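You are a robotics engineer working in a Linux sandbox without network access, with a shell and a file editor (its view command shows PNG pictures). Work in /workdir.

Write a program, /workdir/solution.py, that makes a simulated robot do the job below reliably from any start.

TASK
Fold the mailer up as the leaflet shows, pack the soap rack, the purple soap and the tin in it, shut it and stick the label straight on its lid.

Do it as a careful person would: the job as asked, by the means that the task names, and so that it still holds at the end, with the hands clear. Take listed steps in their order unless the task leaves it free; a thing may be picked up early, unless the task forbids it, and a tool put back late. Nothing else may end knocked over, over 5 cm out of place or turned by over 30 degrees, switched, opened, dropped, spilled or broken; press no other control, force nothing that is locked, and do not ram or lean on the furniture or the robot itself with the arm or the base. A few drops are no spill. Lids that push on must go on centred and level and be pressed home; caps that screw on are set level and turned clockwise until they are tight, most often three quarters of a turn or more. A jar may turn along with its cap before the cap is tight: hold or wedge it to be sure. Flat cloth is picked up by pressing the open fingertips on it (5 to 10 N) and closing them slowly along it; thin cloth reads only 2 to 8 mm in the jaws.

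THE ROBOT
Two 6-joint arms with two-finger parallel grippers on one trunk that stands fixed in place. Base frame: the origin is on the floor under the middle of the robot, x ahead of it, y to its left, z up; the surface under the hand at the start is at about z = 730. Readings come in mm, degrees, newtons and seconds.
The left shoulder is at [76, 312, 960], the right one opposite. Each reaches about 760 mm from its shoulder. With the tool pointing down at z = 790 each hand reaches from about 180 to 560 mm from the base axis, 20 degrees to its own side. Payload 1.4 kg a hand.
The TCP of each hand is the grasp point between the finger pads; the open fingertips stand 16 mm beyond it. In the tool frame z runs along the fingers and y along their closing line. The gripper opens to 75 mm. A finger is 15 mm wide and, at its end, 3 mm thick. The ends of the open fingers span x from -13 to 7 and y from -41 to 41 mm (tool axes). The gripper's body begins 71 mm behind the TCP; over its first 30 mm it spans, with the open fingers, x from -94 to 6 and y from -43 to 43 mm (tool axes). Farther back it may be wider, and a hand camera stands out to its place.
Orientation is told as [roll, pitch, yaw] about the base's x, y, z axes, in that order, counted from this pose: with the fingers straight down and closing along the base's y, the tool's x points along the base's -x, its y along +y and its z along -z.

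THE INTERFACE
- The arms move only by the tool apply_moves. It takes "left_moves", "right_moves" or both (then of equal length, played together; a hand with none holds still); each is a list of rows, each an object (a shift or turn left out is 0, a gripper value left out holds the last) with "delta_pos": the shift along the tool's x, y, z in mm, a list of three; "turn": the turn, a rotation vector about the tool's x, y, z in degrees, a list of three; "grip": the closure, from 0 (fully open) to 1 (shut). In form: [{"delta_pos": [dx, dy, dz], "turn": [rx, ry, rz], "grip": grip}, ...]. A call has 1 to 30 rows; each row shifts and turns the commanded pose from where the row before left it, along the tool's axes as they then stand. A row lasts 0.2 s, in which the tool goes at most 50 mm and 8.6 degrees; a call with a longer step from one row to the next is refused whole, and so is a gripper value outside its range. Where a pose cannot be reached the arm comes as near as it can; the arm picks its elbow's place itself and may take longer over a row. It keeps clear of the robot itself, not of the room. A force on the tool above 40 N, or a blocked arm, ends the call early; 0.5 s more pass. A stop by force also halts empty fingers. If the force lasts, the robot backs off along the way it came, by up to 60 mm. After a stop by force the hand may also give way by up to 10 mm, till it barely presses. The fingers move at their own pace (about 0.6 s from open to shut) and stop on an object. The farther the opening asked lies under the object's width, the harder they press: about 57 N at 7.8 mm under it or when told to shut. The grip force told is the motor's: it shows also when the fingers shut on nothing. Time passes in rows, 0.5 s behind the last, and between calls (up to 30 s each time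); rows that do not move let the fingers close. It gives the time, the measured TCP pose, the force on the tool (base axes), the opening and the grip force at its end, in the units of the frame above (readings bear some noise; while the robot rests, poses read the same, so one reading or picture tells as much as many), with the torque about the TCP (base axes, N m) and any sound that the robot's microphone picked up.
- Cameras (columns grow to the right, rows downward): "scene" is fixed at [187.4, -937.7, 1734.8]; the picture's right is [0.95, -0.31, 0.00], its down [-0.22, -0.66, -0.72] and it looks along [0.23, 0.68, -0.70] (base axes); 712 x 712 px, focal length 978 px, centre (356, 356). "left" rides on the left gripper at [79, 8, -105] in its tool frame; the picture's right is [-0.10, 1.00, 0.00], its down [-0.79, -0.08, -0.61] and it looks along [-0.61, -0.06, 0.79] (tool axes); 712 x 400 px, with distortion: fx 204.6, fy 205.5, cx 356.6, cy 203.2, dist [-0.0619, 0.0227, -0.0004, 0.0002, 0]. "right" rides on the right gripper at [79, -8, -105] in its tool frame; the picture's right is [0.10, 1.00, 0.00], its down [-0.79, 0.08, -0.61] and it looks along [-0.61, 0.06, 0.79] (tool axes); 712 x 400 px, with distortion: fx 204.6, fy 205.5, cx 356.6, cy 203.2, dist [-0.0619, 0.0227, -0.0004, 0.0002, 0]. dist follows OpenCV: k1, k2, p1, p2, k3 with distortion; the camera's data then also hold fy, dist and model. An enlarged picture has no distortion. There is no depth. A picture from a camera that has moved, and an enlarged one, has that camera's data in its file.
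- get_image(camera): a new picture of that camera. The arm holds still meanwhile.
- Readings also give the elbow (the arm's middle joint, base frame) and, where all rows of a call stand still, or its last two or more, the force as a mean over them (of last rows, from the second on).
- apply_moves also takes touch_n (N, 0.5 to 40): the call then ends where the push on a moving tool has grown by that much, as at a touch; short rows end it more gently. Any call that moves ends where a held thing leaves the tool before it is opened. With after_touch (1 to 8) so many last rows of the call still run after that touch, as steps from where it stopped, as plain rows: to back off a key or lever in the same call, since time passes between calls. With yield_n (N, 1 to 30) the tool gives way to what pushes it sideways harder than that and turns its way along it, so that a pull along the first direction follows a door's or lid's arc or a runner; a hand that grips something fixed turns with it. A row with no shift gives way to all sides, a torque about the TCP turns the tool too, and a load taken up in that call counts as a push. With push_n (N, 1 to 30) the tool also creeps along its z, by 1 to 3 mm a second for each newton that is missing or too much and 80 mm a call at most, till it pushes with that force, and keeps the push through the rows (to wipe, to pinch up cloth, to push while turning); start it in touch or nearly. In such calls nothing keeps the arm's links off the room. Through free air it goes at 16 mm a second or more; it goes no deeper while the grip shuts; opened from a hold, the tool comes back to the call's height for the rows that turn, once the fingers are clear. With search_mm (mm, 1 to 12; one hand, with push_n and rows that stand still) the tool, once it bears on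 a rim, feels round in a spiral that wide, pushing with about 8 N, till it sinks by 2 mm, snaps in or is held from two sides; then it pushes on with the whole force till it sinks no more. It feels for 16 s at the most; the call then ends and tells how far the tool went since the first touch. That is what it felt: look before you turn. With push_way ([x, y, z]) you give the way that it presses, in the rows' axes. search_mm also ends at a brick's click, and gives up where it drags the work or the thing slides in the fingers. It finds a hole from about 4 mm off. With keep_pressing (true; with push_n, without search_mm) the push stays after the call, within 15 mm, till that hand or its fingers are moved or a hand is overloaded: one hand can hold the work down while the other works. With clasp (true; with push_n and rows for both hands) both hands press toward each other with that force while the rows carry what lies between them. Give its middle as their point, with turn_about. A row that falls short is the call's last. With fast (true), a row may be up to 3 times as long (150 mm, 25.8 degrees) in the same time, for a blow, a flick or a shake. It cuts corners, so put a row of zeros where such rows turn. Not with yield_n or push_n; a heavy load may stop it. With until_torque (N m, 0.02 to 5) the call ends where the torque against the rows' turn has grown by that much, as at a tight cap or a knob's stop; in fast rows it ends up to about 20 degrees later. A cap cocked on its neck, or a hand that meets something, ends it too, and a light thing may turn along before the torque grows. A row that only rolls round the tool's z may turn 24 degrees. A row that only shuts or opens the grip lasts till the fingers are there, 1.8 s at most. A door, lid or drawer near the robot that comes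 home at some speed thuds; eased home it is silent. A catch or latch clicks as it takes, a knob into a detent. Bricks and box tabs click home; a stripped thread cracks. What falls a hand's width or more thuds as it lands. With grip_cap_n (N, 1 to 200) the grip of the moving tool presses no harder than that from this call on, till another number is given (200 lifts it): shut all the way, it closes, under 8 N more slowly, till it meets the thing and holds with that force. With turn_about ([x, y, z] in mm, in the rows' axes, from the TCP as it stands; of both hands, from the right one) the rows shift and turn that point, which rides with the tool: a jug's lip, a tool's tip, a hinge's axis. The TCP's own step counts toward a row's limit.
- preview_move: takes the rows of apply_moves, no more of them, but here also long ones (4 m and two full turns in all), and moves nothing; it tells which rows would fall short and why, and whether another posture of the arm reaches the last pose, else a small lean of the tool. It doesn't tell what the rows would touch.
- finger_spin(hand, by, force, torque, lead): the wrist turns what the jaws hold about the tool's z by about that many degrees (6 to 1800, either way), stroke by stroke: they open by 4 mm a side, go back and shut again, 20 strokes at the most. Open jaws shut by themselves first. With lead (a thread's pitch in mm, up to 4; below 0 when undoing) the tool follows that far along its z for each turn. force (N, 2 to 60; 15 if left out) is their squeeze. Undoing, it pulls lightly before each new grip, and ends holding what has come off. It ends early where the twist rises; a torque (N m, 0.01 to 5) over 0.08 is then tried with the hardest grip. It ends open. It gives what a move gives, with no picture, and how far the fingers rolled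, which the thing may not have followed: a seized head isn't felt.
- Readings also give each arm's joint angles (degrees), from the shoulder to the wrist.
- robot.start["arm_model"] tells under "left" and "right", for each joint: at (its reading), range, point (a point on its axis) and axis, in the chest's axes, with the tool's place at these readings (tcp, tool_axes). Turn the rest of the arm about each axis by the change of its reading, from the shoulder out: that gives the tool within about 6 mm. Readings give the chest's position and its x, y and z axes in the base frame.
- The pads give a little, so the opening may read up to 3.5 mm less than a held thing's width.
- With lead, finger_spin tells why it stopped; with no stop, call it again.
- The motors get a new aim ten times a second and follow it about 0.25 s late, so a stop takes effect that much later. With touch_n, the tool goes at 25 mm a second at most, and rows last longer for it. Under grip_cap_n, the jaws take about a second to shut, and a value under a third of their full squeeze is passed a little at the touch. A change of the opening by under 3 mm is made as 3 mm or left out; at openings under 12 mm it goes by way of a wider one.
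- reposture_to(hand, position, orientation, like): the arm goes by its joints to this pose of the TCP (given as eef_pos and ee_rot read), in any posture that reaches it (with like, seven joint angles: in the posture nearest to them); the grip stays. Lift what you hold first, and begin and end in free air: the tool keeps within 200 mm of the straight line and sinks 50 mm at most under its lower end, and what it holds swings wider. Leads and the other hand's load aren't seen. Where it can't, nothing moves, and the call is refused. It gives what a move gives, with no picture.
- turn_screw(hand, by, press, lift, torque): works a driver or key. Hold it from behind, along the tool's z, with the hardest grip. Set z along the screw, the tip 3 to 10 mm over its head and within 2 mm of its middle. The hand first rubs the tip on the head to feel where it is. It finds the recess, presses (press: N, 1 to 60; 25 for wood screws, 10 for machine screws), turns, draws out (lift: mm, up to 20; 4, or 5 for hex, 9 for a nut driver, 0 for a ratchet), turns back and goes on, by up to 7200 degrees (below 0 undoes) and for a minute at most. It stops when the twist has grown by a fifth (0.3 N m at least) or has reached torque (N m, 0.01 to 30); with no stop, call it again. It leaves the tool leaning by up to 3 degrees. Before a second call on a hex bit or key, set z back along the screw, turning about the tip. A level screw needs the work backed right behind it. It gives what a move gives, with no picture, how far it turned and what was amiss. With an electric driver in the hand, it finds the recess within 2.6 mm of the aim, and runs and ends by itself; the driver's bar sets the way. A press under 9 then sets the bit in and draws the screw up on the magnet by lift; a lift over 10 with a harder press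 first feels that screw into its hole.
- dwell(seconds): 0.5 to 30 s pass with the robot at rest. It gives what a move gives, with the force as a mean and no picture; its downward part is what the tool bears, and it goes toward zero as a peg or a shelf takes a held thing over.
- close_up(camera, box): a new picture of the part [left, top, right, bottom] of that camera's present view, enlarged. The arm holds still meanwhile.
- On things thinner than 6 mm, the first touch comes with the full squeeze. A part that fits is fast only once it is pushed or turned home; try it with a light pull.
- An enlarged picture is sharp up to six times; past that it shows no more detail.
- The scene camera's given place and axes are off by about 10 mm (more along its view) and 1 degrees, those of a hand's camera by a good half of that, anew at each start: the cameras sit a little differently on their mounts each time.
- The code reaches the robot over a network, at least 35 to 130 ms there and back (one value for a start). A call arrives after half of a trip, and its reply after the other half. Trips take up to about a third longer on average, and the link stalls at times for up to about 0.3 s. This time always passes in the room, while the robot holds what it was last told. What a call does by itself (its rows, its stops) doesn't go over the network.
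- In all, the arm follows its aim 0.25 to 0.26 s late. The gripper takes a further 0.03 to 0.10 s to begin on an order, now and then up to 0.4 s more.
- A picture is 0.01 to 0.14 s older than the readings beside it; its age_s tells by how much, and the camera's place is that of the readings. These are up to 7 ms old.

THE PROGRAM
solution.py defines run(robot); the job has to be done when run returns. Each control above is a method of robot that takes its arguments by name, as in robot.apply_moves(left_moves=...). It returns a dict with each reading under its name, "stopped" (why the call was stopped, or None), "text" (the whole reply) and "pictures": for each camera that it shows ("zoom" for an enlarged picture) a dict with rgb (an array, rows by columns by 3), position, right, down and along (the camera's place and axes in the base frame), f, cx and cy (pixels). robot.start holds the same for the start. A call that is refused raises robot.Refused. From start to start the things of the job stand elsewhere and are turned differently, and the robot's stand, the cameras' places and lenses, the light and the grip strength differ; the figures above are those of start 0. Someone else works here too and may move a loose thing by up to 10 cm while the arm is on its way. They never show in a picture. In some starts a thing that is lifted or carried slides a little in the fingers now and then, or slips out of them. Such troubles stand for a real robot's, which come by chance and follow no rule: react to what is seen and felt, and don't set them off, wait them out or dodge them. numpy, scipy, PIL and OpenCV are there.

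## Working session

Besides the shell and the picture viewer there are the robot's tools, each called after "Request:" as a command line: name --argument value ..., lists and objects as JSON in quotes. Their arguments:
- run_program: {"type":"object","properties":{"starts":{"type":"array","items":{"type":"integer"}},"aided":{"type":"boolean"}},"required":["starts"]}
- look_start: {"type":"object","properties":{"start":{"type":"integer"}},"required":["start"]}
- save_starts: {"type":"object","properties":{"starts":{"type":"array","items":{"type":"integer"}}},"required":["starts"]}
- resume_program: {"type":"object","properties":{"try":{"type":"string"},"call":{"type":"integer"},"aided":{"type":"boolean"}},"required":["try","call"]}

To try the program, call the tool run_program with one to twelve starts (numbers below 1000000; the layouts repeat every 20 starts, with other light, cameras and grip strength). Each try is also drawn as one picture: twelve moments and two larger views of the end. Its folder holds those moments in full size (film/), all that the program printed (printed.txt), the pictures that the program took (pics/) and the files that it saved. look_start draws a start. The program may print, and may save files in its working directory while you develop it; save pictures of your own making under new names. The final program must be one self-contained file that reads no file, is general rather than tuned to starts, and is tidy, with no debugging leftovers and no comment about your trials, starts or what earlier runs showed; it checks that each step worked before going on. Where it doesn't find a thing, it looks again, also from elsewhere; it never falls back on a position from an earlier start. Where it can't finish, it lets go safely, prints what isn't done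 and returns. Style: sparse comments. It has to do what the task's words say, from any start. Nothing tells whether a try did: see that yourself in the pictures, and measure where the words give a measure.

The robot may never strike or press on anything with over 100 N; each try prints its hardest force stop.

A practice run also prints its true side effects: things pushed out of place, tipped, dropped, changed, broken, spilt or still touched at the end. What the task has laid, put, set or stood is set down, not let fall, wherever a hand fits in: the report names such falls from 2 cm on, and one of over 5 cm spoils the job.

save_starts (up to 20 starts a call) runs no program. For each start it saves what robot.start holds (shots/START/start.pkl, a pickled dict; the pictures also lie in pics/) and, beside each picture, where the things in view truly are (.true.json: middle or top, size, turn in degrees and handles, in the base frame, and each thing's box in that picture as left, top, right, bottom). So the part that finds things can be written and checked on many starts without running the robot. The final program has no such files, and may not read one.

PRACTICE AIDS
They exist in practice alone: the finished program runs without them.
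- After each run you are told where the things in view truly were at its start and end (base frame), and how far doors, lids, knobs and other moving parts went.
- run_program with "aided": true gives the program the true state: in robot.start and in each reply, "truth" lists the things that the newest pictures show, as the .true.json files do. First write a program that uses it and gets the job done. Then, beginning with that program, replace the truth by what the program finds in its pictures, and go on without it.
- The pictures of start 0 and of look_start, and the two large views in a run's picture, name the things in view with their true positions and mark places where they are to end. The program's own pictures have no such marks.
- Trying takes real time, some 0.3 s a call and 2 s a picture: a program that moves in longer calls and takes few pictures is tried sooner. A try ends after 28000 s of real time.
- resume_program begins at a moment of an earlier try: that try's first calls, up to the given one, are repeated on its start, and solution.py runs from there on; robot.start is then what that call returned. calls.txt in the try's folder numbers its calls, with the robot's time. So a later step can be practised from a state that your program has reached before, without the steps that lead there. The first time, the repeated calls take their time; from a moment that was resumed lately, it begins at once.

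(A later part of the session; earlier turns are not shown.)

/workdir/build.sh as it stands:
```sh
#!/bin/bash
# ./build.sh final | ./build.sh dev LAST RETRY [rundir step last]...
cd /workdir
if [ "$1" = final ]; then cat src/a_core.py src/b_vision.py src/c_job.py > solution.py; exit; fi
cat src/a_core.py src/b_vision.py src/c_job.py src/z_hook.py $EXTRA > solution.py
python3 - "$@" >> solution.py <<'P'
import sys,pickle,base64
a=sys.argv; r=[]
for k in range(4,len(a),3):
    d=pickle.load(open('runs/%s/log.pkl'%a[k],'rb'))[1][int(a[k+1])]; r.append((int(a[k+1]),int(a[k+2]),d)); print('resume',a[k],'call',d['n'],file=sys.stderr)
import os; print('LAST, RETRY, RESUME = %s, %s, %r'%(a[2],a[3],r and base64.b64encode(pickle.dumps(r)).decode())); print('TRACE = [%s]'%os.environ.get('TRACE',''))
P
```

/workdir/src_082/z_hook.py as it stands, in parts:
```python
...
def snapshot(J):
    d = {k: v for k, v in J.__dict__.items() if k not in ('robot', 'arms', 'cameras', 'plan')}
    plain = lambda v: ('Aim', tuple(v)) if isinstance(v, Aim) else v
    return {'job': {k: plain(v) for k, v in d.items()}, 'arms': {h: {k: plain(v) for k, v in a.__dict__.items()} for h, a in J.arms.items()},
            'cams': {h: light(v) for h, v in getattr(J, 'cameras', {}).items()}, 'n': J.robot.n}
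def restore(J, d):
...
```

```bash
cd /workdir && sed -i "s/for h, v in getattr(J, 'cameras', {}).items()}/for h, v in (J.cameras or {}).items()}/" src/z_hook.py && ./build.sh dev 99 1 && sed -n 90,120p src/z_hook.py && sed -n '/def plan/,$p' src/c_job.py
```

```text
                t = J.robot.true()
                print('%d [%d] %.0fs %s:' % (i, J.robot.n, J.robot.clock, name[-22:]), '%.0f,%.0f,%.0f t%.0f' % (t['x'], t['y'], t['yaw'], t['tilt']) if 'x' in t else '', *['%s%.0f' % (ab(k), v) for k, v in t.items() if k in MAILER and abs(v) > 4 and abs(v - 90) > 3])
                pickle.dump((LOG, SNAP), open('log.pkl', 'wb'))
        return g
    J.plan = lambda: [(p[0], wrap(i, *p[:2]), *p[2:]) for i, p in enumerate(plan)]
    try:
        if RETRY: J.work(first)
        else:
            for p in J.plan()[first:]: p[1]()
    except (SystemExit, Setback, Unfinished) as e: print('END', e)
    pickle.dump((LOG, SNAP), open('log.pkl', 'wb'))
    def plan(self):
        """Each step's name, the step, and how many steps to go back after a setback in it."""
        def step(name, action, *arguments, back=0):
            return name, partial(action, *arguments), back

        return [
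            step('finding the blank', self.calibrate),
            step('drawing the blank to the edge', self.drag),
            step('picking the blank up', self.see_saw, back=1),
            step('taking it in both hands', self.hand_over, back=2),
            step('the front and back wall', self.bend_walls, back=3),
            step('the left front ear', self.ear, 'left', 'front'),
            step('the left back ear', self.ear, 'left', 'back'),
            step('the left wall', self.side_wall, 'left'),
            step('turning the lid to the left hand', self.carry, 385, -80, 14),
            step('locking the back wall', self.lock_back),
            step('changing hands', self.take_front, 'left'),
            step('moving the mailer left', self.carry, 400, 28, 0),
            step('the right front ear', self.ear, 'right', 'front'),
            step('the right back ear', self.ear, 'right', 'back'),
            step('the right wall', self.side_wall, 'right'),
            step('turning the mailer', self.carry, 390, 40, -21),
            step('the tuck flap', self.flap),
            step('the right wing', self.wing, 'right'),
            step('changing hands again', self.take_front, 'right'),
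            step('turning the mailer back', self.carry, 385, 10, 10),
            step('the left wing', self.wing, 'left'),
            step('setting the mailer ready', self.carry, 392, 40, -15),
            step('letting the mailer go', self.release, back=-1),
            *(step(f'packing the {name}', self.pack, name) for name in GOODS),
            step('tucking the flap in', self.shut),
            step('pressing the lid home', self.press_lid),
            step('taking the label', self.take_label),
            step('bringing the label to the lid', self.bring_label, back=1),
            step('laying the label on', self.lay_label, back=-1),
            step('pressing the label on', self.press_label),
            step('checking the lid', self.check_lid),
            step('clearing the hands', self.rest, *SIDE)]

    def withdraw(self, hand):
        """Sets down what only this hand holds, opens the fingers a little and draws them out the way they point."""
        arm = self.arms[hand]
        arm.relax()
        with suppress(Setback):
            while arm.laden and not self.arms[OTHER[hand]].laden and arm.pose.p[2] - arm.goal.p[2] < 12:
                self.move(hand, arm.goal.moved(up(-8)), step=4)
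        arm.relax()
        aim = arm.goal.opened(min(arm.width + 16, 75))
        with suppress(Setback):
            self.move(hand, aim, hold=3, grip_cap_n=200)
        with suppress(Setback):
            self.move(hand, aim.back(45), step=12)
        with suppress(Setback):
            self.move(hand, arm.goal.moved(up(max(900 - arm.goal.p[2], 0))))
        self.rest(hand)

    def recover(self):
        """Clears the free hands; takes hold of the mailer again if it has been lost."""
        if self.tie and not self.pinches(self.holder):
            self.tie = None
        for hand in SIDE:
            if hand != self.holder or not self.tie:
                self.withdraw(hand)
        if self.holder:
            self.look(OTHER[self.holder], back=15, lid=15)
            self.take_front(self.holder)

    def work(self, index=0):
        plan, setbacks, shaken = self.plan(), Counter(), False
        while index < len(plan):
            name, step, back = plan[index]
            try:
                if shaken:
                    self.recover()
                step()
                index, shaken = index + 1, False
            except (Setback, Unfinished, self.robot.Refused) as why:
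                setbacks[name] += 1
                if isinstance(why, Unfinished) or setbacks[name] > 3:
                    print(f'Stopped because {why}. Not done:', ', '.join(entry[0] for entry in plan[index:]))
                    break
                index, shaken = index - back, True
        else:
            return
        for hand in sorted(SIDE, key=lambda hand: hand == self.holder):
            with suppress(Setback, self.robot.Refused):
                self.withdraw(hand)


def run(robot):
    Job(robot).work()
```

Request:
run_program --starts '[102,115,117]' --aided true

```text
start 102: the program ran to its end; ended at 974 s after 588 calls; force stops 0; side effects: none; picture: runs/085_start102/film.png
truly, at the start (base frame, mm): mailer middle [404.0, -31.0, 731.0], turned -61.0 degrees; soap rack middle [529.0, 230.0, 750.0], turned -105.0 degrees; mailer inside top [408.0, -29.0, 733.0], turned -61.0 degrees; purple soap middle [363.0, 267.0, 750.0], turned -98.0 degrees; tin middle [446.0, 249.0, 750.0], turned -112.0 degrees; label middle [453.0, -390.0, 806.0], turned -90.0 degrees; mailer front wall middle [335.0, -70.0, 731.0], turned to -0.0 degrees (shut 90.0, open 0.0); mailer right front ear middle [385.0, -157.0, 731.0], turned to -0.0 degrees (shut 90.0, open 0.0); mailer left front ear middle [287.0, 18.0, 731.0], turned to -0.0 degrees (shut 90.0, open 0.0); mailer right outer wall middle [462.0, -134.0, 731.0], turned to -0.0 degrees (shut 90.0, open 0.0); mailer right wall top middle [480.0, -167.0, 731.0], turned to -0.0 degrees (shut 90.0, open 0.0); mailer left outer wall middle [347.0, 72.0, 731.0], turned to -0.0 degrees (shut 90.0, open 0.0); mailer left inner wall middle [310.0, 137.0, 731.0], turned to 0.0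 degrees (shut 90.0, open 0.0); mailer back wall middle [474.0, 8.0, 731.0], turned to -0.0 degrees (shut 90.0, open 0.0); mailer right inner wall middle [498.0, -199.0, 731.0], turned to -0.0 degrees (shut 90.0, open 0.0); mailer left wall top middle [328.0, 105.0, 731.0], turned to 0.0 degrees (shut 90.0, open 0.0)
truly, at the end (base frame, mm): mailer middle [381.0, 47.0, 731.0], turned -103.0 degrees; mailer inside top [385.0, 46.0, 733.0], turned -103.0 degrees; purple soap middle [387.0, 50.0, 757.0], turned -17.0 degrees; tin middle [386.0, 50.0, 774.0], turned -132.0 degrees; label middle [374.0, 25.0, 800.0], turned -104.0 degrees; mailer left wall top middle [400.0, 125.0, 800.0], turned to 91.9 degrees (shut 90.0, open 0.0); order board middle [446.0, 249.0, 736.0], turned -102.0 degrees; label feeder middle [490.0, -390.0, 767.0], turned -90.0 degrees; mailer left front ear middle [375.0, 131.0, 765.0], turned to 89.4 degrees (shut 90.0, open 0.0); mailer left outer wall middle [401.0, 128.0, 766.0], turned to 89.6 degrees (shut 90.0, open 0.0); mailer left inner wall middle [399.0, 121.0, 767.0], turned to 87.5 degrees (shut 90.0, open 0.0); mailer left lid wing middle [401.0, 116.0, 774.0], turned to 91.9 degrees (shut 90.0, open 0.0); mailer lid middle [382.0, 47.0, 798.0], turned to 91.5 degrees (shut 90.0, open 0.0); mailer front wall middle [337.0, 58.0, 766.0], turned to 89.3 degrees (shut 90.0, open 0.0); mailer tuck flap middle [340.0, 57.0, 766.0], turned to 88.1 degrees (shut 90.0, open 0.0); mailer right wall top middle [363.0, -31.0, 800.0], turned to 93.4 degrees (shut 90.0, open 0.0)
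truly, parts that move: mailer front wall turns from 90 (shut) to 0 (open) degrees: -0 at the start, -8.6 to 139.1 on the way, 89.3 at the end; mailer right front ear turns from 90 (shut) to 0 (open) degrees: -0 at the start, -7 to 159.9 on the way, 89.4 at the end; mailer left front ear turns from 90 (shut) to 0 (open) degrees: -0 at the start, -1.2 to 144.4 on the way, 89.4 at the end; mailer right outer wall turns from 90 (shut) to 0 (open) degrees: -0 at the start, -1.7 to 90.4 on the way, 89.6 at the end; mailer right wall top turns from 90 (shut) to 0 (open) degrees: -0 at the start, -0 to 98.2 on the way, 93.4 at the end; mailer left outer wall turns from 90 (shut) to 0 (open) degrees: -0 at the start, -1.7 to 90.4 on the way, 89.6 at the end; mailer left inner wall turns from 90 (shut) to 0 (open) degrees: 0 at the start, 0 to 106.1 on the way, 87.5 at the end; mailer back wall turns from 90 (shut) to 0 (open) degrees: -0 at the start, -2.4 to 119.4 on the way, 91.1 at the end
t1 L-26 LW10
  swept right front ear 163 91.6
  [263] q0.76 d-4,-5,-0.4 BW91/90 RFE98/92
12 [263] 436s the right front ear: 402,35,2 t0 L-26 LW10
  swept right back ear 150 86.2
  [284] q0.77 d-4,-5,-0.7 BW89/89 RBE89/?
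13 [284] 466s the right back ear: 402,35,2 t0 L-26 LW10
  [304] STOP stopped in row 2 (right hand): the held thing left the tool; the comma
  [308] heard: click
  [319] q0.65 d-4,-5,-0.2 BW89/89
14 [319] 524s the right wall: 405,28,0 t1 L-26 LW10
  [326] q0.74 d-4,-3,-0.8
15 [326] 534s turning the mailer: 391,47,-20 t1 L-26 LW10
  [341] q0.73 d-5,-3,-1.1 L-37/? TF73/?
16 [341] 562s the tuck flap: 394,48,-19 t0 RT94 RI86
  swept right wing 159 91.2
  [357] q0.76 d-4,-3,-1.1 L-36/? LW13/10 RW91/?
17 [357] 590s the right wing: 393,48,-19 t0 RI86 LW10
18 [366] 610s changing hands again: 395,48,-19 t1 RT94 RI86
  [371] q0.74 d-2,-4,-0.6
19 [371] 619s urning the mailer back: 385,12,11 t0 RT94 RI86
  swept left wing 159 92.1
  [387] q0.78 d-3,-4,-1.3 L-39/? LW93/?
20 [387] 646s the left wing: 385,12,11 t0 RT94 RI86
  [394] q0.76 d-3,-3,-1.0 RW95/91
21 [394] 656s tting the mailer ready: 396,46,-13 t1 RT94 RI86
22 [398] 666s letting the mailer go: 395,46,-14 t0 L-36 TF69
  [399] q0.86 d-3,-3,-0.6 L-40/-36 TF73/69
  found [524.9 225.1 751.9  73.5] ([529.0, 230.0, 750.0], -15.0)
  [425] q0.86 d-2,-3,-0.5 TF73/69 RW95/91
23 [425] 706s packing the soap rack: 395,46,-14 t0 L-36 TF69
  found [361.9 263.5 742.9  80.6] ([363.0, 267.0, 750.0], -8.0)
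  [451] q0.84 d-3,-3,-0.5 TF72/69 RW94/91
24 [451] 745s acking the purple soap: 396,46,-14 t0 L-36 TF69
  found [444.  243.8 743.    0. ] ([446.0, 249.0, 750.0], -22.0)
  [476] q0.86 d-3,-3,-0.6 L-40/-36 TF73/69 RW94/91
25 [476] 777s packing the tin: 396,46,-14 t0 L-36 TF69
  [477] q0.87 d-3,-3,-0.6 L-40/-36 TF72/69 RW94/91
  [502] q0.87 d-3,-3,-0.9 L84/92 TF118/88 LW87/92
26 [502] 829s tucking the flap in: 385,49,-13 t0
  [516] q0.86 d-1,-1,-0.5 LW87/92
27 [516] 856s pressing the lid home: 385,48,-13 t0
  found [ 442.2 -399.5  805.2   -0.7] ([453.0, -390.0, 806.0], 0.0)
28 [527] 876s taking the label: 385,48,-13 t0
  in hand [ 13. -14. 113.] y2 t42 true [ 12. -15. 112.] y2 t42
29 [533] 887s g the label to the lid: 385,48,-13 t0 RT93 RI86
30 [553] 920s laying the label on: 382,47,-13 t0
  [555] q0.86 d-4,-3,-1.2 L88/92 LW87/92
31 [584] 968s pressing the label on: 381,47,-13 t0 RT93 RI86
  [586] q0.85 d-2,-1,-0.9 LW87/92
32 [587] 972s checking the lid: 381,47,-13 t0
33 [588] 974s clearing the hands: 381,47,-13 t0

start 115: the program ran to its end; ended at 989 s after 590 calls; force stops 1, the hardest at 42 N; side effects: none; picture: runs/085_start115/film.png
truly, at the start (base frame, mm): mailer middle [451.0, -86.0, 731.0], turned -121.0 degrees; soap rack middle [550.0, 240.0, 750.0], turned -97.0 degrees; mailer inside top [455.0, -88.0, 733.0], turned -121.0 degrees; purple soap middle [380.0, 253.0, 750.0], turned -90.0 degrees; tin middle [465.0, 246.0, 750.0], turned -104.0 degrees; label middle [453.0, -390.0, 806.0], turned -90.0 degrees; mailer right front ear middle [333.0, -131.0, 731.0], turned to -0.0 degrees (shut 90.0, open 0.0); mailer right outer wall middle [390.0, -187.0, 731.0], turned to -0.0 degrees (shut 90.0, open 0.0); mailer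 right wall top middle [371.0, -220.0, 731.0], turned to -0.0 degrees (shut 90.0, open 0.0); mailer right inner wall middle [351.0, -251.0, 731.0], turned to -0.0 degrees (shut 90.0, open 0.0); mailer front wall middle [383.0, -45.0, 731.0], turned to -0.0 degrees (shut 90.0, open 0.0); mailer right back ear middle [467.0, -212.0, 731.0], turned to 0.0 degrees (shut 90.0, open 0.0); mailer back wall middle [520.0, -128.0, 731.0], turned to -0.0 degrees (shut 90.0, open 0.0); mailer right lid wing middle [535.0, -250.0, 731.0], turned to 0.0 degrees (shut 90.0, open 0.0); mailer left front ear middle [436.0, 40.0, 731.0], turned to -0.0 degrees (shut 90.0, open 0.0); mailer lid middle [587.0, -168.0, 731.0], turned to -0.0 degrees (shut 90.0, open 0.0)
truly, at the end (base frame, mm): mailer middle [378.0, 33.0, 731.0], turned -104.0 degrees; mailer inside top [381.0, 32.0, 733.0], turned -104.0 degrees; purple soap middle [382.0, 36.0, 757.0], turned -16.0 degrees; tin middle [379.0, 37.0, 774.0], turned -119.0 degrees; label middle [371.0, 12.0, 800.0], turned -105.0 degrees; mailer left wall top middle [397.0, 111.0, 800.0], turned to 92.1 degrees (shut 90.0, open 0.0); order board middle [465.0, 246.0, 736.0], turned -94.0 degrees; mailer left front ear middle [372.0, 117.0, 765.0], turned to 89.4 degrees (shut 90.0, open 0.0); label feeder middle [491.0, -390.0, 767.0], turned -90.0 degrees; mailer left outer wall middle [398.0, 114.0, 766.0], turned to 89.6 degrees (shut 90.0, open 0.0); mailer left lid wing middle [398.0, 103.0, 774.0], turned to 89.6 degrees (shut 90.0, open 0.0); mailer left inner wall middle [396.0, 107.0, 767.0], turned to 87.3 degrees (shut 90.0, open 0.0); mailer right wall top middle [358.0, -44.0, 801.0], turned to 85.5 degrees (shut 90.0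, open 0.0); mailer lid middle [378.0, 33.0, 798.0], turned to 91.5 degrees (shut 90.0, open 0.0); mailer front wall middle [333.0, 44.0, 766.0], turned to 89.3 degrees (shut 90.0, open 0.0); mailer tuck flap middle [336.0, 44.0, 766.0], turned to 88.1 degrees (shut 90.0, open 0.0)
truly, parts that move: mailer right front ear turns from 90 (shut) to 0 (open) degrees: -0 at the start, -11.9 to 157.9 on the way, 89.4 at the end; mailer right outer wall turns from 90 (shut) to 0 (open) degrees: -0 at the start, -1.9 to 90.4 on the way, 89.6 at the end; mailer right wall top turns from 90 (shut) to 0 (open) degrees: -0 at the start, -0 to 98.7 on the way, 85.5 at the end; mailer right inner wall turns from 90 (shut) to 0 (open) degrees: -0 at the start, -0 to 109.6 on the way, 93.9 at the end; mailer front wall turns from 90 (shut) to 0 (open) degrees: -0 at the start, -5.1 to 141 on the way, 89.3 at the end; mailer right back ear turns from 90 (shut) to 0 (open) degrees: 0 at the start, -1.3 to 146.8 on the way, 89.4 at the end; mailer back wall turns from 90 (shut) to 0 (open) degrees: -0 at the start, -1.1 to 136.8 on the way, 91.1 at the end; mailer right lid wing turns from 90 (shut) to 0 (open) degrees: 0 at the start, -1.5 to 154.2 on the way, 90.4 at the end
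l; the comma
  [284] STOP stopped in row 8 (right hand): the force on the tool passed its limit 
  !! Setback stopped in row 8 (right hand): the force on the tool passed its limit at 42 N (the readings are from after the stop); the commanded pose is now the measured one
14 [284] 477s the right wall: 394,20,-1 t0 RT76 RI104
  [290] q0.68 d+6,+7,+1.3 BW89/89 L-17/-16 RO87/? RT6/? RI-2/?
  [308] heard: click
  [317] q0.74 d+6,+7,+1.1 BW88/89
14 [317] 533s the right wall: 394,21,0 t0 L-16
  [323] q0.77 d+5,+8,+1.6 L-13/-16
15 [323] 541s turning the mailer: 378,35,-23 t0 L-16
  [338] q0.77 d+4,+9,+1.1 L-38/? TF70/?
16 [338] 569s the tuck flap: 380,35,-22 t0 RT86 RI94
  swept right wing 154 90.5
  [356] q0.77 d+4,+8,+1.5 L-38/? RW91/?
17 [356] 599s the right wing: 380,35,-22 t0 RT86 RI94
18 [364] 618s changing hands again: 382,35,-22 t1 RT86 RI94
  [371] q0.74 d+6,+7,+1.1
19 [371] 629s urning the mailer back: 377,2,8 t0 RT86 RI94
  swept left wing 157 89.8
  [387] q0.76 d+6,+8,+0.5 L-41/? LW91/?
20 [387] 657s the left wing: 377,1,8 t0 RT86 RI94
  [394] q0.74 d+5,+10,+1.1 RW94/90
21 [394] 667s tting the mailer ready: 384,28,-16 t0 RT86 RI94
22 [398] 676s letting the mailer go: 387,32,-16 t0 L-37 TF68
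  [400] q0.84 d+4,+9,+1.1 L-42/-37 TF73/68
  found [546.1 252.1 751.9  83.1] ([550.0, 240.0, 750.0], -7.0)
  [426] q0.85 d+6,+9,+0.8 L-42/-37 TF73/68
23 [426] 717s packing the soap rack: 387,32,-15 t0 L-37 TF68
  found [379.9 261.4 742.8 -89.7] ([380.0, 253.0, 750.0], 0.0)
  [451] q0.86 d+5,+9,+0.7 L-42/-37 TF73/68
24 [451] 755s acking the purple soap: 387,32,-15 t0 L-37 TF68
  found [463.6 256.8 743.    0. ] ([465.0, 246.0, 750.0], -14.0)
  [476] q0.85 d+6,+9,+0.8 L-42/-37 TF72/68
25 [476] 788s packing the tin: 387,32,-15 t0 L-37 TF68
  [478] q0.85 d+6,+9,+0.8 L-42/-37 TF73/68
  [503] q0.74 d+5,+10,+0.5 L71/92 TF118/88
26 [503] 841s tucking the flap in: 379,35,-15 t0
  [517] q0.83 d+7,+12,+1.0 L88/92
27 [517] 869s pressing the lid home: 379,35,-15 t0
  found [ 462.6 -385.9  805.4    1. ] ([453.0, -390.0, 806.0], 0.0)
28 [528] 889s taking the label: 379,35,-15 t0
  in hand [ 13. -12. 112.] y1 t41 true [ 13. -14. 110.] y1 t41
29 [534] 900s g the label to the lid: 379,35,-15 t0 RT86 RI94
30 [554] 933s laying the label on: 377,34,-14 t0 RT86
  [556] q0.83 d+5,+9,+0.7 L86/92
31 [586] 983s pressing the label on: 378,33,-14 t0 RT86 RI94
  [588] q0.82 d+6,+12,+1.2 L85/92
32 [589] 986s checking the lid: 378,33,-14 t0 RT86
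33 [590] 989s clearing the hands: 378,33,-14 t0 RT86

start 117: the program ran to its end; ended at 914 s after 561 calls; force stops 0; side effects: none; picture: runs/085_start117/film.png
truly, at the start (base frame, mm): mailer middle [456.0, -86.0, 731.0], turned -106.0 degrees; soap rack middle [538.0, 245.0, 750.0], turned -93.0 degrees; mailer inside top [460.0, -87.0, 733.0], turned -106.0 degrees; purple soap middle [368.0, 245.0, 750.0], turned -86.0 degrees; tin middle [453.0, 245.0, 750.0], turned -100.0 degrees; label middle [453.0, -390.0, 806.0], turned -90.0 degrees; mailer right front ear middle [354.0, -161.0, 731.0], turned to -0.0 degrees (shut 90.0, open 0.0); mailer front wall middle [380.0, -64.0, 731.0], turned to -0.0 degrees (shut 90.0, open 0.0); mailer right outer wall middle [424.0, -200.0, 731.0], turned to -0.0 degrees (shut 90.0, open 0.0); mailer right wall top middle [414.0, -236.0, 731.0], turned to -0.0 degrees (shut 90.0, open 0.0); mailer right inner wall middle [404.0, -272.0, 731.0], turned to -0.0 degrees (shut 90.0, open 0.0); mailer left front ear middle [408.0, 31.0, 731.0], turned to -0.0 degrees (shut 90.0, open 0.0); mailer right back ear middle [505.0, -203.0, 731.0], turned to 0.0 degrees (shut 90.0, open 0.0); mailer back wall middle [534.0, -108.0, 731.0], turned to -0.0 degrees (shut 90.0, open 0.0); order board middle [453.0, 245.0, 736.0], turned -90.0 degrees; mailer left outer wall middle [488.0, 28.0, 731.0], turned to -0.0 degrees (shut 90.0, open 0.0)
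truly, at the end (base frame, mm): mailer middle [397.0, 36.0, 731.0], turned -103.0 degrees; mailer inside top [401.0, 35.0, 733.0], turned -103.0 degrees; purple soap middle [401.0, 38.0, 757.0], turned -17.0 degrees; tin middle [402.0, 38.0, 774.0], turned -115.0 degrees; label middle [390.0, 13.0, 800.0], turned -103.0 degrees; order board middle [453.0, 245.0, 736.0], turned -90.0 degrees; mailer left wall top middle [415.0, 114.0, 801.0], turned to 90.3 degrees (shut 90.0, open 0.0); label feeder middle [490.0, -389.0, 767.0], turned -90.0 degrees; mailer left front ear middle [389.0, 120.0, 765.0], turned to 89.4 degrees (shut 90.0, open 0.0); mailer left outer wall middle [415.0, 117.0, 766.0], turned to 89.6 degrees (shut 90.0, open 0.0); mailer left inner wall middle [414.0, 110.0, 767.0], turned to 89.1 degrees (shut 90.0, open 0.0); mailer left lid wing middle [415.0, 103.0, 774.0], turned to 94.1 degrees (shut 90.0, open 0.0); mailer lid middle [397.0, 36.0, 798.0], turned to 91.5 degrees (shut 90.0, open 0.0); mailer front wall middle [352.0, 46.0, 766.0], turned to 89.3 degrees (shut 90.0, open 0.0); mailer right wall top middle [379.0, -43.0, 800.0], turned to 93.0 degrees (shut 90.0, open 0.0); mailer tuck flap middle [355.0, 45.0, 766.0], turned to 88.1 degrees (shut 90.0, open 0.0)
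truly, parts that move: mailer right front ear turns from 90 (shut) to 0 (open) degrees: -0 at the start, -9 to 156.9 on the way, 89.4 at the end; mailer front wall turns from 90 (shut) to 0 (open) degrees: -0 at the start, -8 to 140 on the way, 89.3 at the end; mailer right outer wall turns from 90 (shut) to 0 (open) degrees: -0 at the start, -1.7 to 90.4 on the way, 89.6 at the end; mailer right wall top turns from 90 (shut) to 0 (open) degrees: -0 at the start, -0 to 99.6 on the way, 93 at the end; mailer right inner wall turns from 90 (shut) to 0 (open) degrees: -0 at the start, -0 to 110.3 on the way, 86.4 at the end; mailer left front ear turns from 90 (shut) to 0 (open) degrees: -0 at the start, -1.1 to 144.1 on the way, 89.4 at the end; mailer right back ear turns from 90 (shut) to 0 (open) degrees: 0 at the start, -1.1 to 151.2 on the way, 89.4 at the end; mailer back wall turns from 90 (shut) to 0 (open) degrees: -0 at the start, -1.7 to 119 on the way, 91.1 at the end
9.5
  [235] q0.76 d-10,+4,+1.6 BW91/90 RFE91/90
12 [235] 392s the right front ear: 403,24,-1 t0 L-20
  swept right back ear 149 87.5
  [257] q0.76 d-11,+4,+1.8 BW89/88 RBE95/?
13 [257] 421s the right back ear: 403,24,-1 t0 L-20
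  [278] STOP stopped in row 3 (right hand): the held thing left the tool; the comma
  [281] heard: click
  [291] q0.69 d-10,+4,+1.0 BW89/89
14 [291] 476s the right wall: 404,20,-2 t0 RI86 L-20
  [298] q0.74 d-10,+4,+1.2
15 [298] 485s turning the mailer: 393,38,-22 t0 RI86 L-20
  [312] q0.74 d-10,+4,+1.2 L-38/? TF73/?
16 [312] 511s the tuck flap: 396,40,-21 t0 RI86
  swept right wing 157 90.5
  [330] q0.75 d-10,+4,+1.5 L-37/? RW91/?
17 [330] 540s the right wing: 395,40,-21 t0 RI86
18 [339] 559s changing hands again: 397,41,-20 t1 RI86
  [344] q0.78 d-8,+5,+0.2
19 [344] 567s urning the mailer back: 391,4,9 t0 RI86
  swept left wing 157 94.3
  [361] q0.72 d-8,+6,+0.7 L-41/? LW95/?
20 [361] 595s the left wing: 391,3,8 t0 RI86
  [367] q0.77 d-9,+8,+0.6 RW94/90
21 [367] 604s tting the mailer ready: 402,33,-16 t0 RI86
22 [371] 613s letting the mailer go: 403,35,-16 t0 LW94 L-37 TF69
  [372] q0.83 d-9,+8,+0.9 L-42/-37 TF73/69 RW94/90
  found [519.6 253.9 751.9  87.1] ([538.0, 245.0, 750.0], -3.0)
  [397] q0.81 d-8,+8,+0.8 L-41/-37 TF72/69 RW95/90
23 [397] 651s packing the soap rack: 406,34,-16 t0 LW94 L-37 TF69
  found [353.5 252.8 742.9  94.4] ([368.0, 245.0, 750.0], 4.0)
  [423] q0.83 d-9,+8,+1.2 L-41/-37 RW95/90
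24 [423] 689s acking the purple soap: 407,34,-16 t0 LW94 L-37 TF69
  found [437.5 253.3 743.    0. ] ([453.0, 245.0, 750.0], -10.0)
  [449] q0.83 d-8,+7,+1.2 L-41/-37 TF72/69 RW95/90
25 [449] 720s packing the tin: 407,34,-16 t0 LW94 L-37 TF69
  [451] q0.84 d-8,+8,+1.3 L-41/-37 TF72/69 RW95/90
  [475] q0.86 d-9,+7,+0.5 L84/92 TF116/88 LW89/94
26 [475] 771s tucking the flap in: 397,37,-13 t0 LW94
  [489] q0.82 d-8,+11,+1.0 LW89/94
27 [489] 798s pressing the lid home: 398,36,-13 t0 LW94
  found [ 447.6 -387.7  805.3    0.9] ([453.0, -390.0, 806.0], 0.0)
28 [500] 818s taking the label: 398,36,-13 t0 LW94
  in hand [ 10. -12. 114.] y1 t42 true [ 10. -11. 115.] y1 t42
29 [506] 828s g the label to the lid: 398,36,-13 t0 RI86
30 [523] 858s laying the label on: 397,36,-13 t0 LW94
  [525] q0.82 d-10,+8,+0.8 L85/92 LW89/94
31 [556] 907s pressing the label on: 397,36,-13 t0 RI86 LW94
  [558] q0.84 d-8,+11,+1.2 LW89/94
32 [559] 910s checking the lid: 397,36,-13 t0 LW94
  [561] anchor right
33 [561] 914s clearing the hands: 397,36,-13 t0 LW94
```

```bash
cd /workdir && ./build.sh final && md5sum solution.py; grep -E "^14\." runs/085_start115/trace.txt | cut -c1-200 | head -60; sed -n '/def side_wall/,/def lock_back/p' src/c_job.py; grep -n "def side_wall" solution.py
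```

```text
7740ab691c61aa136243ec49a4bfab4b  solution.py
14.256 scoop:1057 388,24,0 t0 LT88 L-17 r@[-2 -263 129] e[-2 -3 -1] w0.0 f[0 1 2]
14.257 scoop:1058 389,27,-1 t15 LT88 l@[-44 46 58] e[-2 2 0] w2.4 f[1 -1 2] r@[2 -263 60] e[2 -3 0] w0.0 f[0 0 2]
14.258 scoop:1059 388,27,-1 t15 LT88 r@[2 -201 47] e[2 -1 -1] w0.0 f[6 -3 -3]
14.259 scoop:1060 392,16,-2 t2 LT88 RI8 RO22 RT9 l@[-43 28 44] e[-2 -1 -1] w2.4 f[0 -1 11] r@[2 -192 55] e[2 -2 -3] w0.0 f[5 -4 -3]
14.260 roll:1069 392,16,-2 t2 LT88 RI8 RO28 RT10 r@[0 -169 55] e[0 -4 -3] w0.0 f[5 -4 -3]
14.261 roll:1069 393,18,-1 t1 LT88 RBE84 RO43 RT4 r@[-1 -146 56] e[-1 -1 1] w0.0 f[5 -3 -3]
14.262 roll:1069 393,18,-1 t1 LT88 RBE85 RO55 r@[-2 -125 55] e[-2 0 0] w0.0 f[5 -2 -4]
14.263 roll:1069 393,19,-1 t0 LT88 RBE88 RO73 r@[0 -104 63] e[0 2 7] w0.0 f[4 -2 -2]
14.264 roll:1069 393,19,-1 t0 LT88 RBE88 RO74 r@[0 -103 63] e[0 2 7] w0.0 f[-1 -3 6]
14.265 roll:1070 393,19,-1 t0 LT88 RO86 r@[11 -88 57] e[11 -2 -1] w0.0 f[5 -5 -3]
14.266 roll:1071 395,21,1 t1 LT88 r@[-3 -85 72] e[-3 2 -7] w5.9 f[4 0 -3]
14.267 roll:1071 395,21,1 t1 LT88 r@[0 -87 98] e[0 0 -2] w5.9 f[6 0 -3]
14.268 roll:1071 395,21,0 t1 LT88 RI10 RT12 r@[2 -79 98] e[-1 -1 1] w40.0 f[6 -2 -3]
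14.269 roll:1071 395,21,0 t0 LT88 RI13 RT38 r@[7 -65 85] e[3 4 7] w48.9 f[6 0 0]
14.270 roll:1071 395,21,0 t0 LT88 RI13 RT56 r@[9 -62 75] e[3 3 10] w49.1 f[3 0 2]
14.271 roll:1071 395,21,0 t0 LT88 RI13 RO87 RT74 r@[8 -65 65] e[2 1 0] w48.9 f[2 -1 4]
14.272 roll:1077 395,21,0 t0 LT88 RI34 RO85 RT83 r@[7 -65 52] e[3 0 0] w44.3 f[-5 -4 4]
14.273 roll:1077 395,21,0 t0 LT88 RI36 RO85 RT83 r@[7 -66 52] e[3 0 0] w44.0 f[4 2 -1]
14.274 roll:1078 395,21,0 t0 LT88 RI52 RT99 r@[0 -66 21] e[-1 -1 -2] w44.0 f[-4 -3 2]
14.275 roll:1079 395,21,0 t0 LT88 RI73 r@[1 -71 20] e[0 3 -2] w24.0 f[5 6 -3]
14.276 roll:1081 394,21,0 t0 LT88 RI106 RT70 r@[0 -76 21] e[0 2 -1] w12.7 f[1 1 0] STOP
14.277 roll:1081 394,21,0 t0 LT88 RI106 RT70 l@[-47 34 43] e[-1 1 -2] w2.4 f[3 1 11] r@[0 -78 21] e[0 1 -1] w12.7 f[5 6 -2]
14.278 roll:1083 394,21,0 t0 LT88 RI110 RT70 r@[0 -79 21] e[0 1 -1] w8.6 f[4 8 -1]
14.279 roll:1084 394,21,0 t0 LT88 RI110 RT71 r@[-7 -83 17] e[-6 -3 -5] w8.6 f[2 2 24]
14.280 roll:1085 394,21,0 t0 LT88 RI109 RT71 r@[0 -77 21] e[0 2 -1] w8.6 f[-3 -2 -4]
14.281 roll:1086 394,21,0 t0 LT88 RI109 RT70 r@[4 -77 24] e[4 3 2] w19.7 f[1 1 -2]
14.282 roll:1081 394,21,0 t0 LT88 RI109 RT70 r@[2 -78 24] e[2 0 2] w12.7 f[-6 -3 2]
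14.283 roll:1083 394,20,0 t0 LT88 RI109 RT70 r@[2 -78 24] e[2 2 2] w10.0 f[3 4 0]
14.284 roll:1084 394,20,-1 t0 LT88 RI104 RT76 r@[-6 -78 5] e[-5 1 -17] w9.2 f[0 0 1] STOP
14.285 withdra:1450 394,20,-1 t0 LT88 RI104 RT76 r@[-6 -84 5] e[-1 -5 1] w25.1 f[-1 -1 2]
14.286 withdra:1452 394,20,-1 t0 LT88 RI103 RT76 r@[-24 -83 44] e[-2 -3 -3] w25.1 f[6 2 -2]
14.287 withdra:1454 393,20,-1 t0 LT88 RT76 r@[-21 -82 155] e[1 -2 0] w25.1 f[0 -1 -3]
14.288 withdra:1455 393,20,-1 t0 LT88 L-16 r@[-98 -355 224] e[-1 1 4] w0.0 f[4 1 2]
14.289 look:802 393,20,-1 t0 LT88 L-16 r@[-28 -88 226] e[2 2 1] w0.0 f[-5 -6 -3]
14.291 roll:1073 393,20,-1 t0 LT88 RT76 r@[5 -181 122] e[1 -6 -3] w70.2 f[0 0 3]
14.292 roll:1074 393,20,-1 t0 LT88 RI103 RT76 r@[1 -174 44] e[-3 -4 0] w70.2 f[0 -2 3]
14.293 roll:1075 393,20,-1 t0 LT88 RI103 RT76 r@[2 -148 45] e[-3 0 0] w70.2 f[3 -1 -2]
14.294 roll:1075 393,20,-1 t0 LT88 RI103 RT76 r@[5 -127 47] e[0 0 0] w70.2 f[1 0 -2]
14.295 roll:1075 393,20,-1 t0 LT88 RI103 RT76 r@[8 -108 59] e[4 1 2] w70.2 f[0 -1 -4]
14.296 roll:1075 393,20,-1 t0 LT88 RI103 RT76 r@[2 -89 70] e[-3 1 0] w70.2 f[6 0 -2]
14.297 roll:1075 393,20,-1 t0 LT88 RI103 RT76 r@[5 -67 74] e[-1 2 0] w60.2 f[5 1 -3]
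14.298 roll:1075 394,21,0 t1 LT88 RI103 RT76 r@[8 -68 64] e[3 -3 -1] w49.4 f[7 0 -3]
14.299 roll:1075 394,21,0 t1 LT88 RI103 RT76 r@[7 -68 63] e[2 -3 -1] w49.4 f[4 -1 -3]
14.300 roll:1077 395,22,1 t0 LT88 RI103 RT76 r@[1 -62 55] e[-2 4 3] w44.3 f[-3 -3 0]
14.301 roll:1077 395,22,0 t0 LT88 RI103 RT76 r@[5 -66 53] e[1 0 1] w44.3 f[-6 -4 1]
14.302 roll:1078 395,22,0 t0 LT88 RI103 RT76 r@[1 -62 21] e[0 3 -1] w44.3 f[-4 -4 1]
14.303 roll:1079 395,22,0 t0 LT88 RI102 RT77 r@[-1 -74 19] e[-1 1 -3] w23.2 f[5 5 -3]
14.304 roll:1081 395,22,0 t0 LT88 RI102 RT77 r@[0 -77 23] e[0 2 0] w13.2 f[5 5 -2]
14.305 roll:1083 395,22,0 t0 LT88 RI102 RT78 r@[0 -78 22] e[0 2 0] w8.9 f[3 4 0]
14.306 roll:1084 395,22,0 t0 LT88 RI101 RT79 r@[-6 -82 18] e[-6 -3 -4] w8.9 f[0 1 22]
14.307 roll:1085 396,21,0 t0 LT88 RI100 RT80 r@[0 -78 23] e[0 2 1] w8.9 f[-4 -2 -3]
14.308 roll:1086 395,21,0 t0 LT88 RI100 RT80 r@[4 -77 25] e[4 3 3] w20.0 f[3 2 -3] CLICK
14.309 roll:1089 394,21,0 t0 LT88 RI100 RT80 r@[0 -80 97] e[0 1 2] w20.0 f[-1 -1 -3]
14.310 seat:1095 394,21,0 t0 LT88 RI100 RT80 r@[-3 -61 100] e[-3 -1 -3] w0.0 f[6 2 -3]
14.311 seat:1096 394,21,0 t0 LT88 RI100 RT80 r@[-3 -62 74] e[-3 -2 -4] w0.0 f[0 1 2]
14.312 seat:1096 394,21,0 t0 LT88 RI100 RT80 r@[0 -61 76] e[0 0 -2] w0.0 f[6 2 -3]
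14.313 seat:1096 394,21,0 t0 LT88 RI100 RT80 r@[1 -60 81] e[1 0 2] w0.0 f[5 2 -2]
14.314 seat:1097 394,21,0 t0 LT88 RI95 RT85 r@[0 -62 69] e[0 -2 1] w0.0 f[0 2 11]
14.315 seat:1098 394,21,0 t0 LT88 RI94 RT86 r@[-2 -60 101] e[-2 0 2] w0.0 f[0 0 -4]
14.316 look:802 394,21,0 t0 LT88 L-16 r@[-32 -91 225] e[-2 -1 0] w0.0 f[-1 -1 -4]
    def side_wall(self, hand):
        wall = [f'{hand} {name}' for name in ('outer', 'top', 'inner')]
        if not self.latched(hand):
            flat = self.box.get(wall[0], 0) < 15
            self.expect(dict.fromkeys(wall, (48, 48)))
            self.roll(hand, flat)
        self.seat(hand)
        if not self.latched(hand):
            raise Setback(f'the tab of the {hand} wall has not clicked home')
        self.box.update(dict.fromkeys([*wall, hand + ' front ear', hand + ' back ear'], 90))
        self.doubts.clear()
        self.look(hand, back=15)

    def lock_back(self):
1103:    def side_wall(self, hand):
```

```bash
cd /workdir && sed -n 1050,1102p solution.py; for d in runs/08[015]_start*; do [ -f $d/trace.txt ] && { echo -n "$d: "; grep -E "^(7|14)\." $d/trace.txt | python3 -c "
import sys,re
L=[l for l in sys.stdin]
out=[]
for i,l in enumerate(L):
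    if 'CLICK' in l: out.append(l.split()[0]+' '+l.split()[1])
n={s:sum(1 for l in L if l.startswith(s+'.') and 'roll' in l) for s in ('7','14')}
print(n,out)"; }; done
```

```text
    def scoop(self, hand):
        """The other hand tilts the mailer so that the fingers get under its flat side."""
        s, holder = SIDE[hand], OTHER[hand]
        flat = self.arms[holder].goal.moved(ZERO)
        roll, reach = (12, 228) if s > 0 else (-16, -85)
        raised = flat.turned(rot(*self.way(roll, 0, 0)), placing(self.box)[1] + self.way(0, -reach, 0))
        self.travel(hand, *self.jaws(hand, (260, 130, 0, 55, 0)))
        self.go({holder: [raised], hand: self.jaws(hand, (260, 60, 0, 55, 0))}, step=10)
        self.move(hand, *self.jaws(hand, (200, 48, 0, 58, 0)), step=10)
        self.go({holder: [flat, flat.pushing(up(-10))], hand: self.jaws(hand, (190, 58, 0, 58, 0))}, step=8)
        self.track()

    def roll(self, hand, flat):
        """Raises the side against the ears, rolls it over them and presses its tab into the slot."""
        s, jaws = SIDE[hand], partial(self.jaws, hand)
        servo = dict(step=8, turn=4, hold=0, chunk=3, settle=1, gain=0.8)
        if flat:
            self.scoop(hand)
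            self.move(hand, *jaws((165, 58, 0, 58, 0), (132, 54, 0, 58, 0), (106, 56, 0, 58, 3)), **servo)
            self.move(hand, jaws((86, 58, 0, 58, 5))[0].pushing(self.way(0, -2 * s, 0)), step=6, hold=3, gain=0.5)
            self.move(hand, *jaws((86, 110, 5, 55, 10), (60, 105, 40, 48, 15), (45, 78, 49, 35, 22)), **servo)
        else:
            self.travel(hand, *jaws((150, 150, 70, 45, 10)))
            self.move(hand, *jaws((145, 68, 70, 45, 10)), step=15, gain=0.8)
            self.move(hand, *jaws((95, 72, 70, 45, 10), (72, 91, 70, 45, 10), (51, 99, 70, 45, 15),
                                  (40, 91, 60, 40, 20), (45, 78, 49, 35, 22)), **servo)
        self.move(hand, *jaws((46, 60, 44, 25, 25)), **servo)
        self.move(hand, *jaws((44, 48, 44, 12, 24), (42, 34, 45, 6, 22), (42, 23, 45, 2, 22)), step=6, turn=4, gain=0.8)
        self.move(hand, *jaws((53, 22, 33, 0, 22), (63, 22, 23, 0, 22)), step=5, hold=0, gain=0.8)
        for squeeze, push in ((4, 22), (3, 28)):
            self.move(hand, *jaws((72, 22, 13, 0, 22)), step=5, hold=2, gain=0.8)
            shut = jaws((75, 22, 9.5, 0, 22))[0].opened(0)
            self.move(hand, shut, hold=5, gain=0.8, grip_cap_n=squeeze)
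            self.move(hand, shut.pushing(up(-push)), hold=2, gain=0.8)
            self.move(hand, shut)
            self.move(hand, *jaws((70, 22, 20, 0, 22)), hold=2, grip_cap_n=200)
            if self.latched(hand):
                break
        self.move(hand, *jaws((70, 95, 20, 0, 22)))

    def seat(self, hand):
        """Presses the top of a side wall level."""
        self.track()
        top = self.at(tip_at((0, SIDE[hand] * 60, 68.5), tool(SIDE[hand] * 70, 36, -90 * SIDE[hand])))
        self.move(hand, top.moved(up(35)))
        self.move(hand, top.moved(up(10)), **EXACT)
        self.move(hand, top, top.pushing(up(-10)), step=5, hold=2, gain=0)
        self.move(hand, top, top.moved(up(30)), step=10)

    def latched(self, hand):
        return self.clicks > self.clicks_before.setdefault(hand, self.clicks)

runs/080_start10: {'7': 24, '14': 28} ['7.167 roll:1064', '14.282 roll:1061']
runs/080_start24: {'7': 29, '14': 28} ['7.181 seat:1077', '14.289 roll:1064']
runs/080_start25: {'7': 28, '14': 27} ['7.173 roll:1064', '14.284 roll:1064']
runs/080_start26: {'7': 28, '14': 23} ['7.181 seat:1077', '14.285 roll:1064']
runs/080_start28: {'7': 30, '14': 0} ['7.179 seat:1077']
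runs/080_start31: {'7': 28, '14': 23} ['7.177 seat:1077', '14.279 roll:1064']
runs/080_start34: {'7': 24, '14': 23} ['7.169 roll:1064', '14.277 roll:1064']
runs/080_start36: {'7': 29, '14': 23} ['7.181 seat:1077', '14.286 roll:1064']
runs/080_start37: {'7': 29, '14': 23} ['7.175 seat:1077', '14.277 roll:1064']
runs/080_start38: {'7': 24, '14': 28} ['7.168 roll:1064', '14.290 seat:1077']
runs/080_start39: {'7': 24, '14': 28} ['7.169 roll:1064', '14.291 seat:1077']
runs/080_start9: {'7': 29, '14': 23} ['7.179 seat:1077', '14.281 roll:1064']
runs/081_start10: {'7': 0, '14': 0} []
runs/081_start15: {'7': 0, '14': 0} []
runs/081_start24: {'7': 0, '14': 0} []
runs/081_start25: {'7': 0, '14': 0} []
runs/081_start3: {'7': 0, '14': 0} []
runs/081_start39: {'7': 0, '14': 0} []
runs/081_start7: {'7': 0, '14': 0} []
runs/081_start9: {'7': 0, '14': 0} []
runs/085_start102: {'7': 24, '14': 23} ['7.197 roll:1084', '14.308 roll:1084']
runs/085_start115: {'7': 27, '14': 44} ['7.173 roll:1084', '14.308 roll:1086']
runs/085_start117: {'7': 30, '14': 23} ['7.179 seat:1097', '14.281 roll:1084']
```

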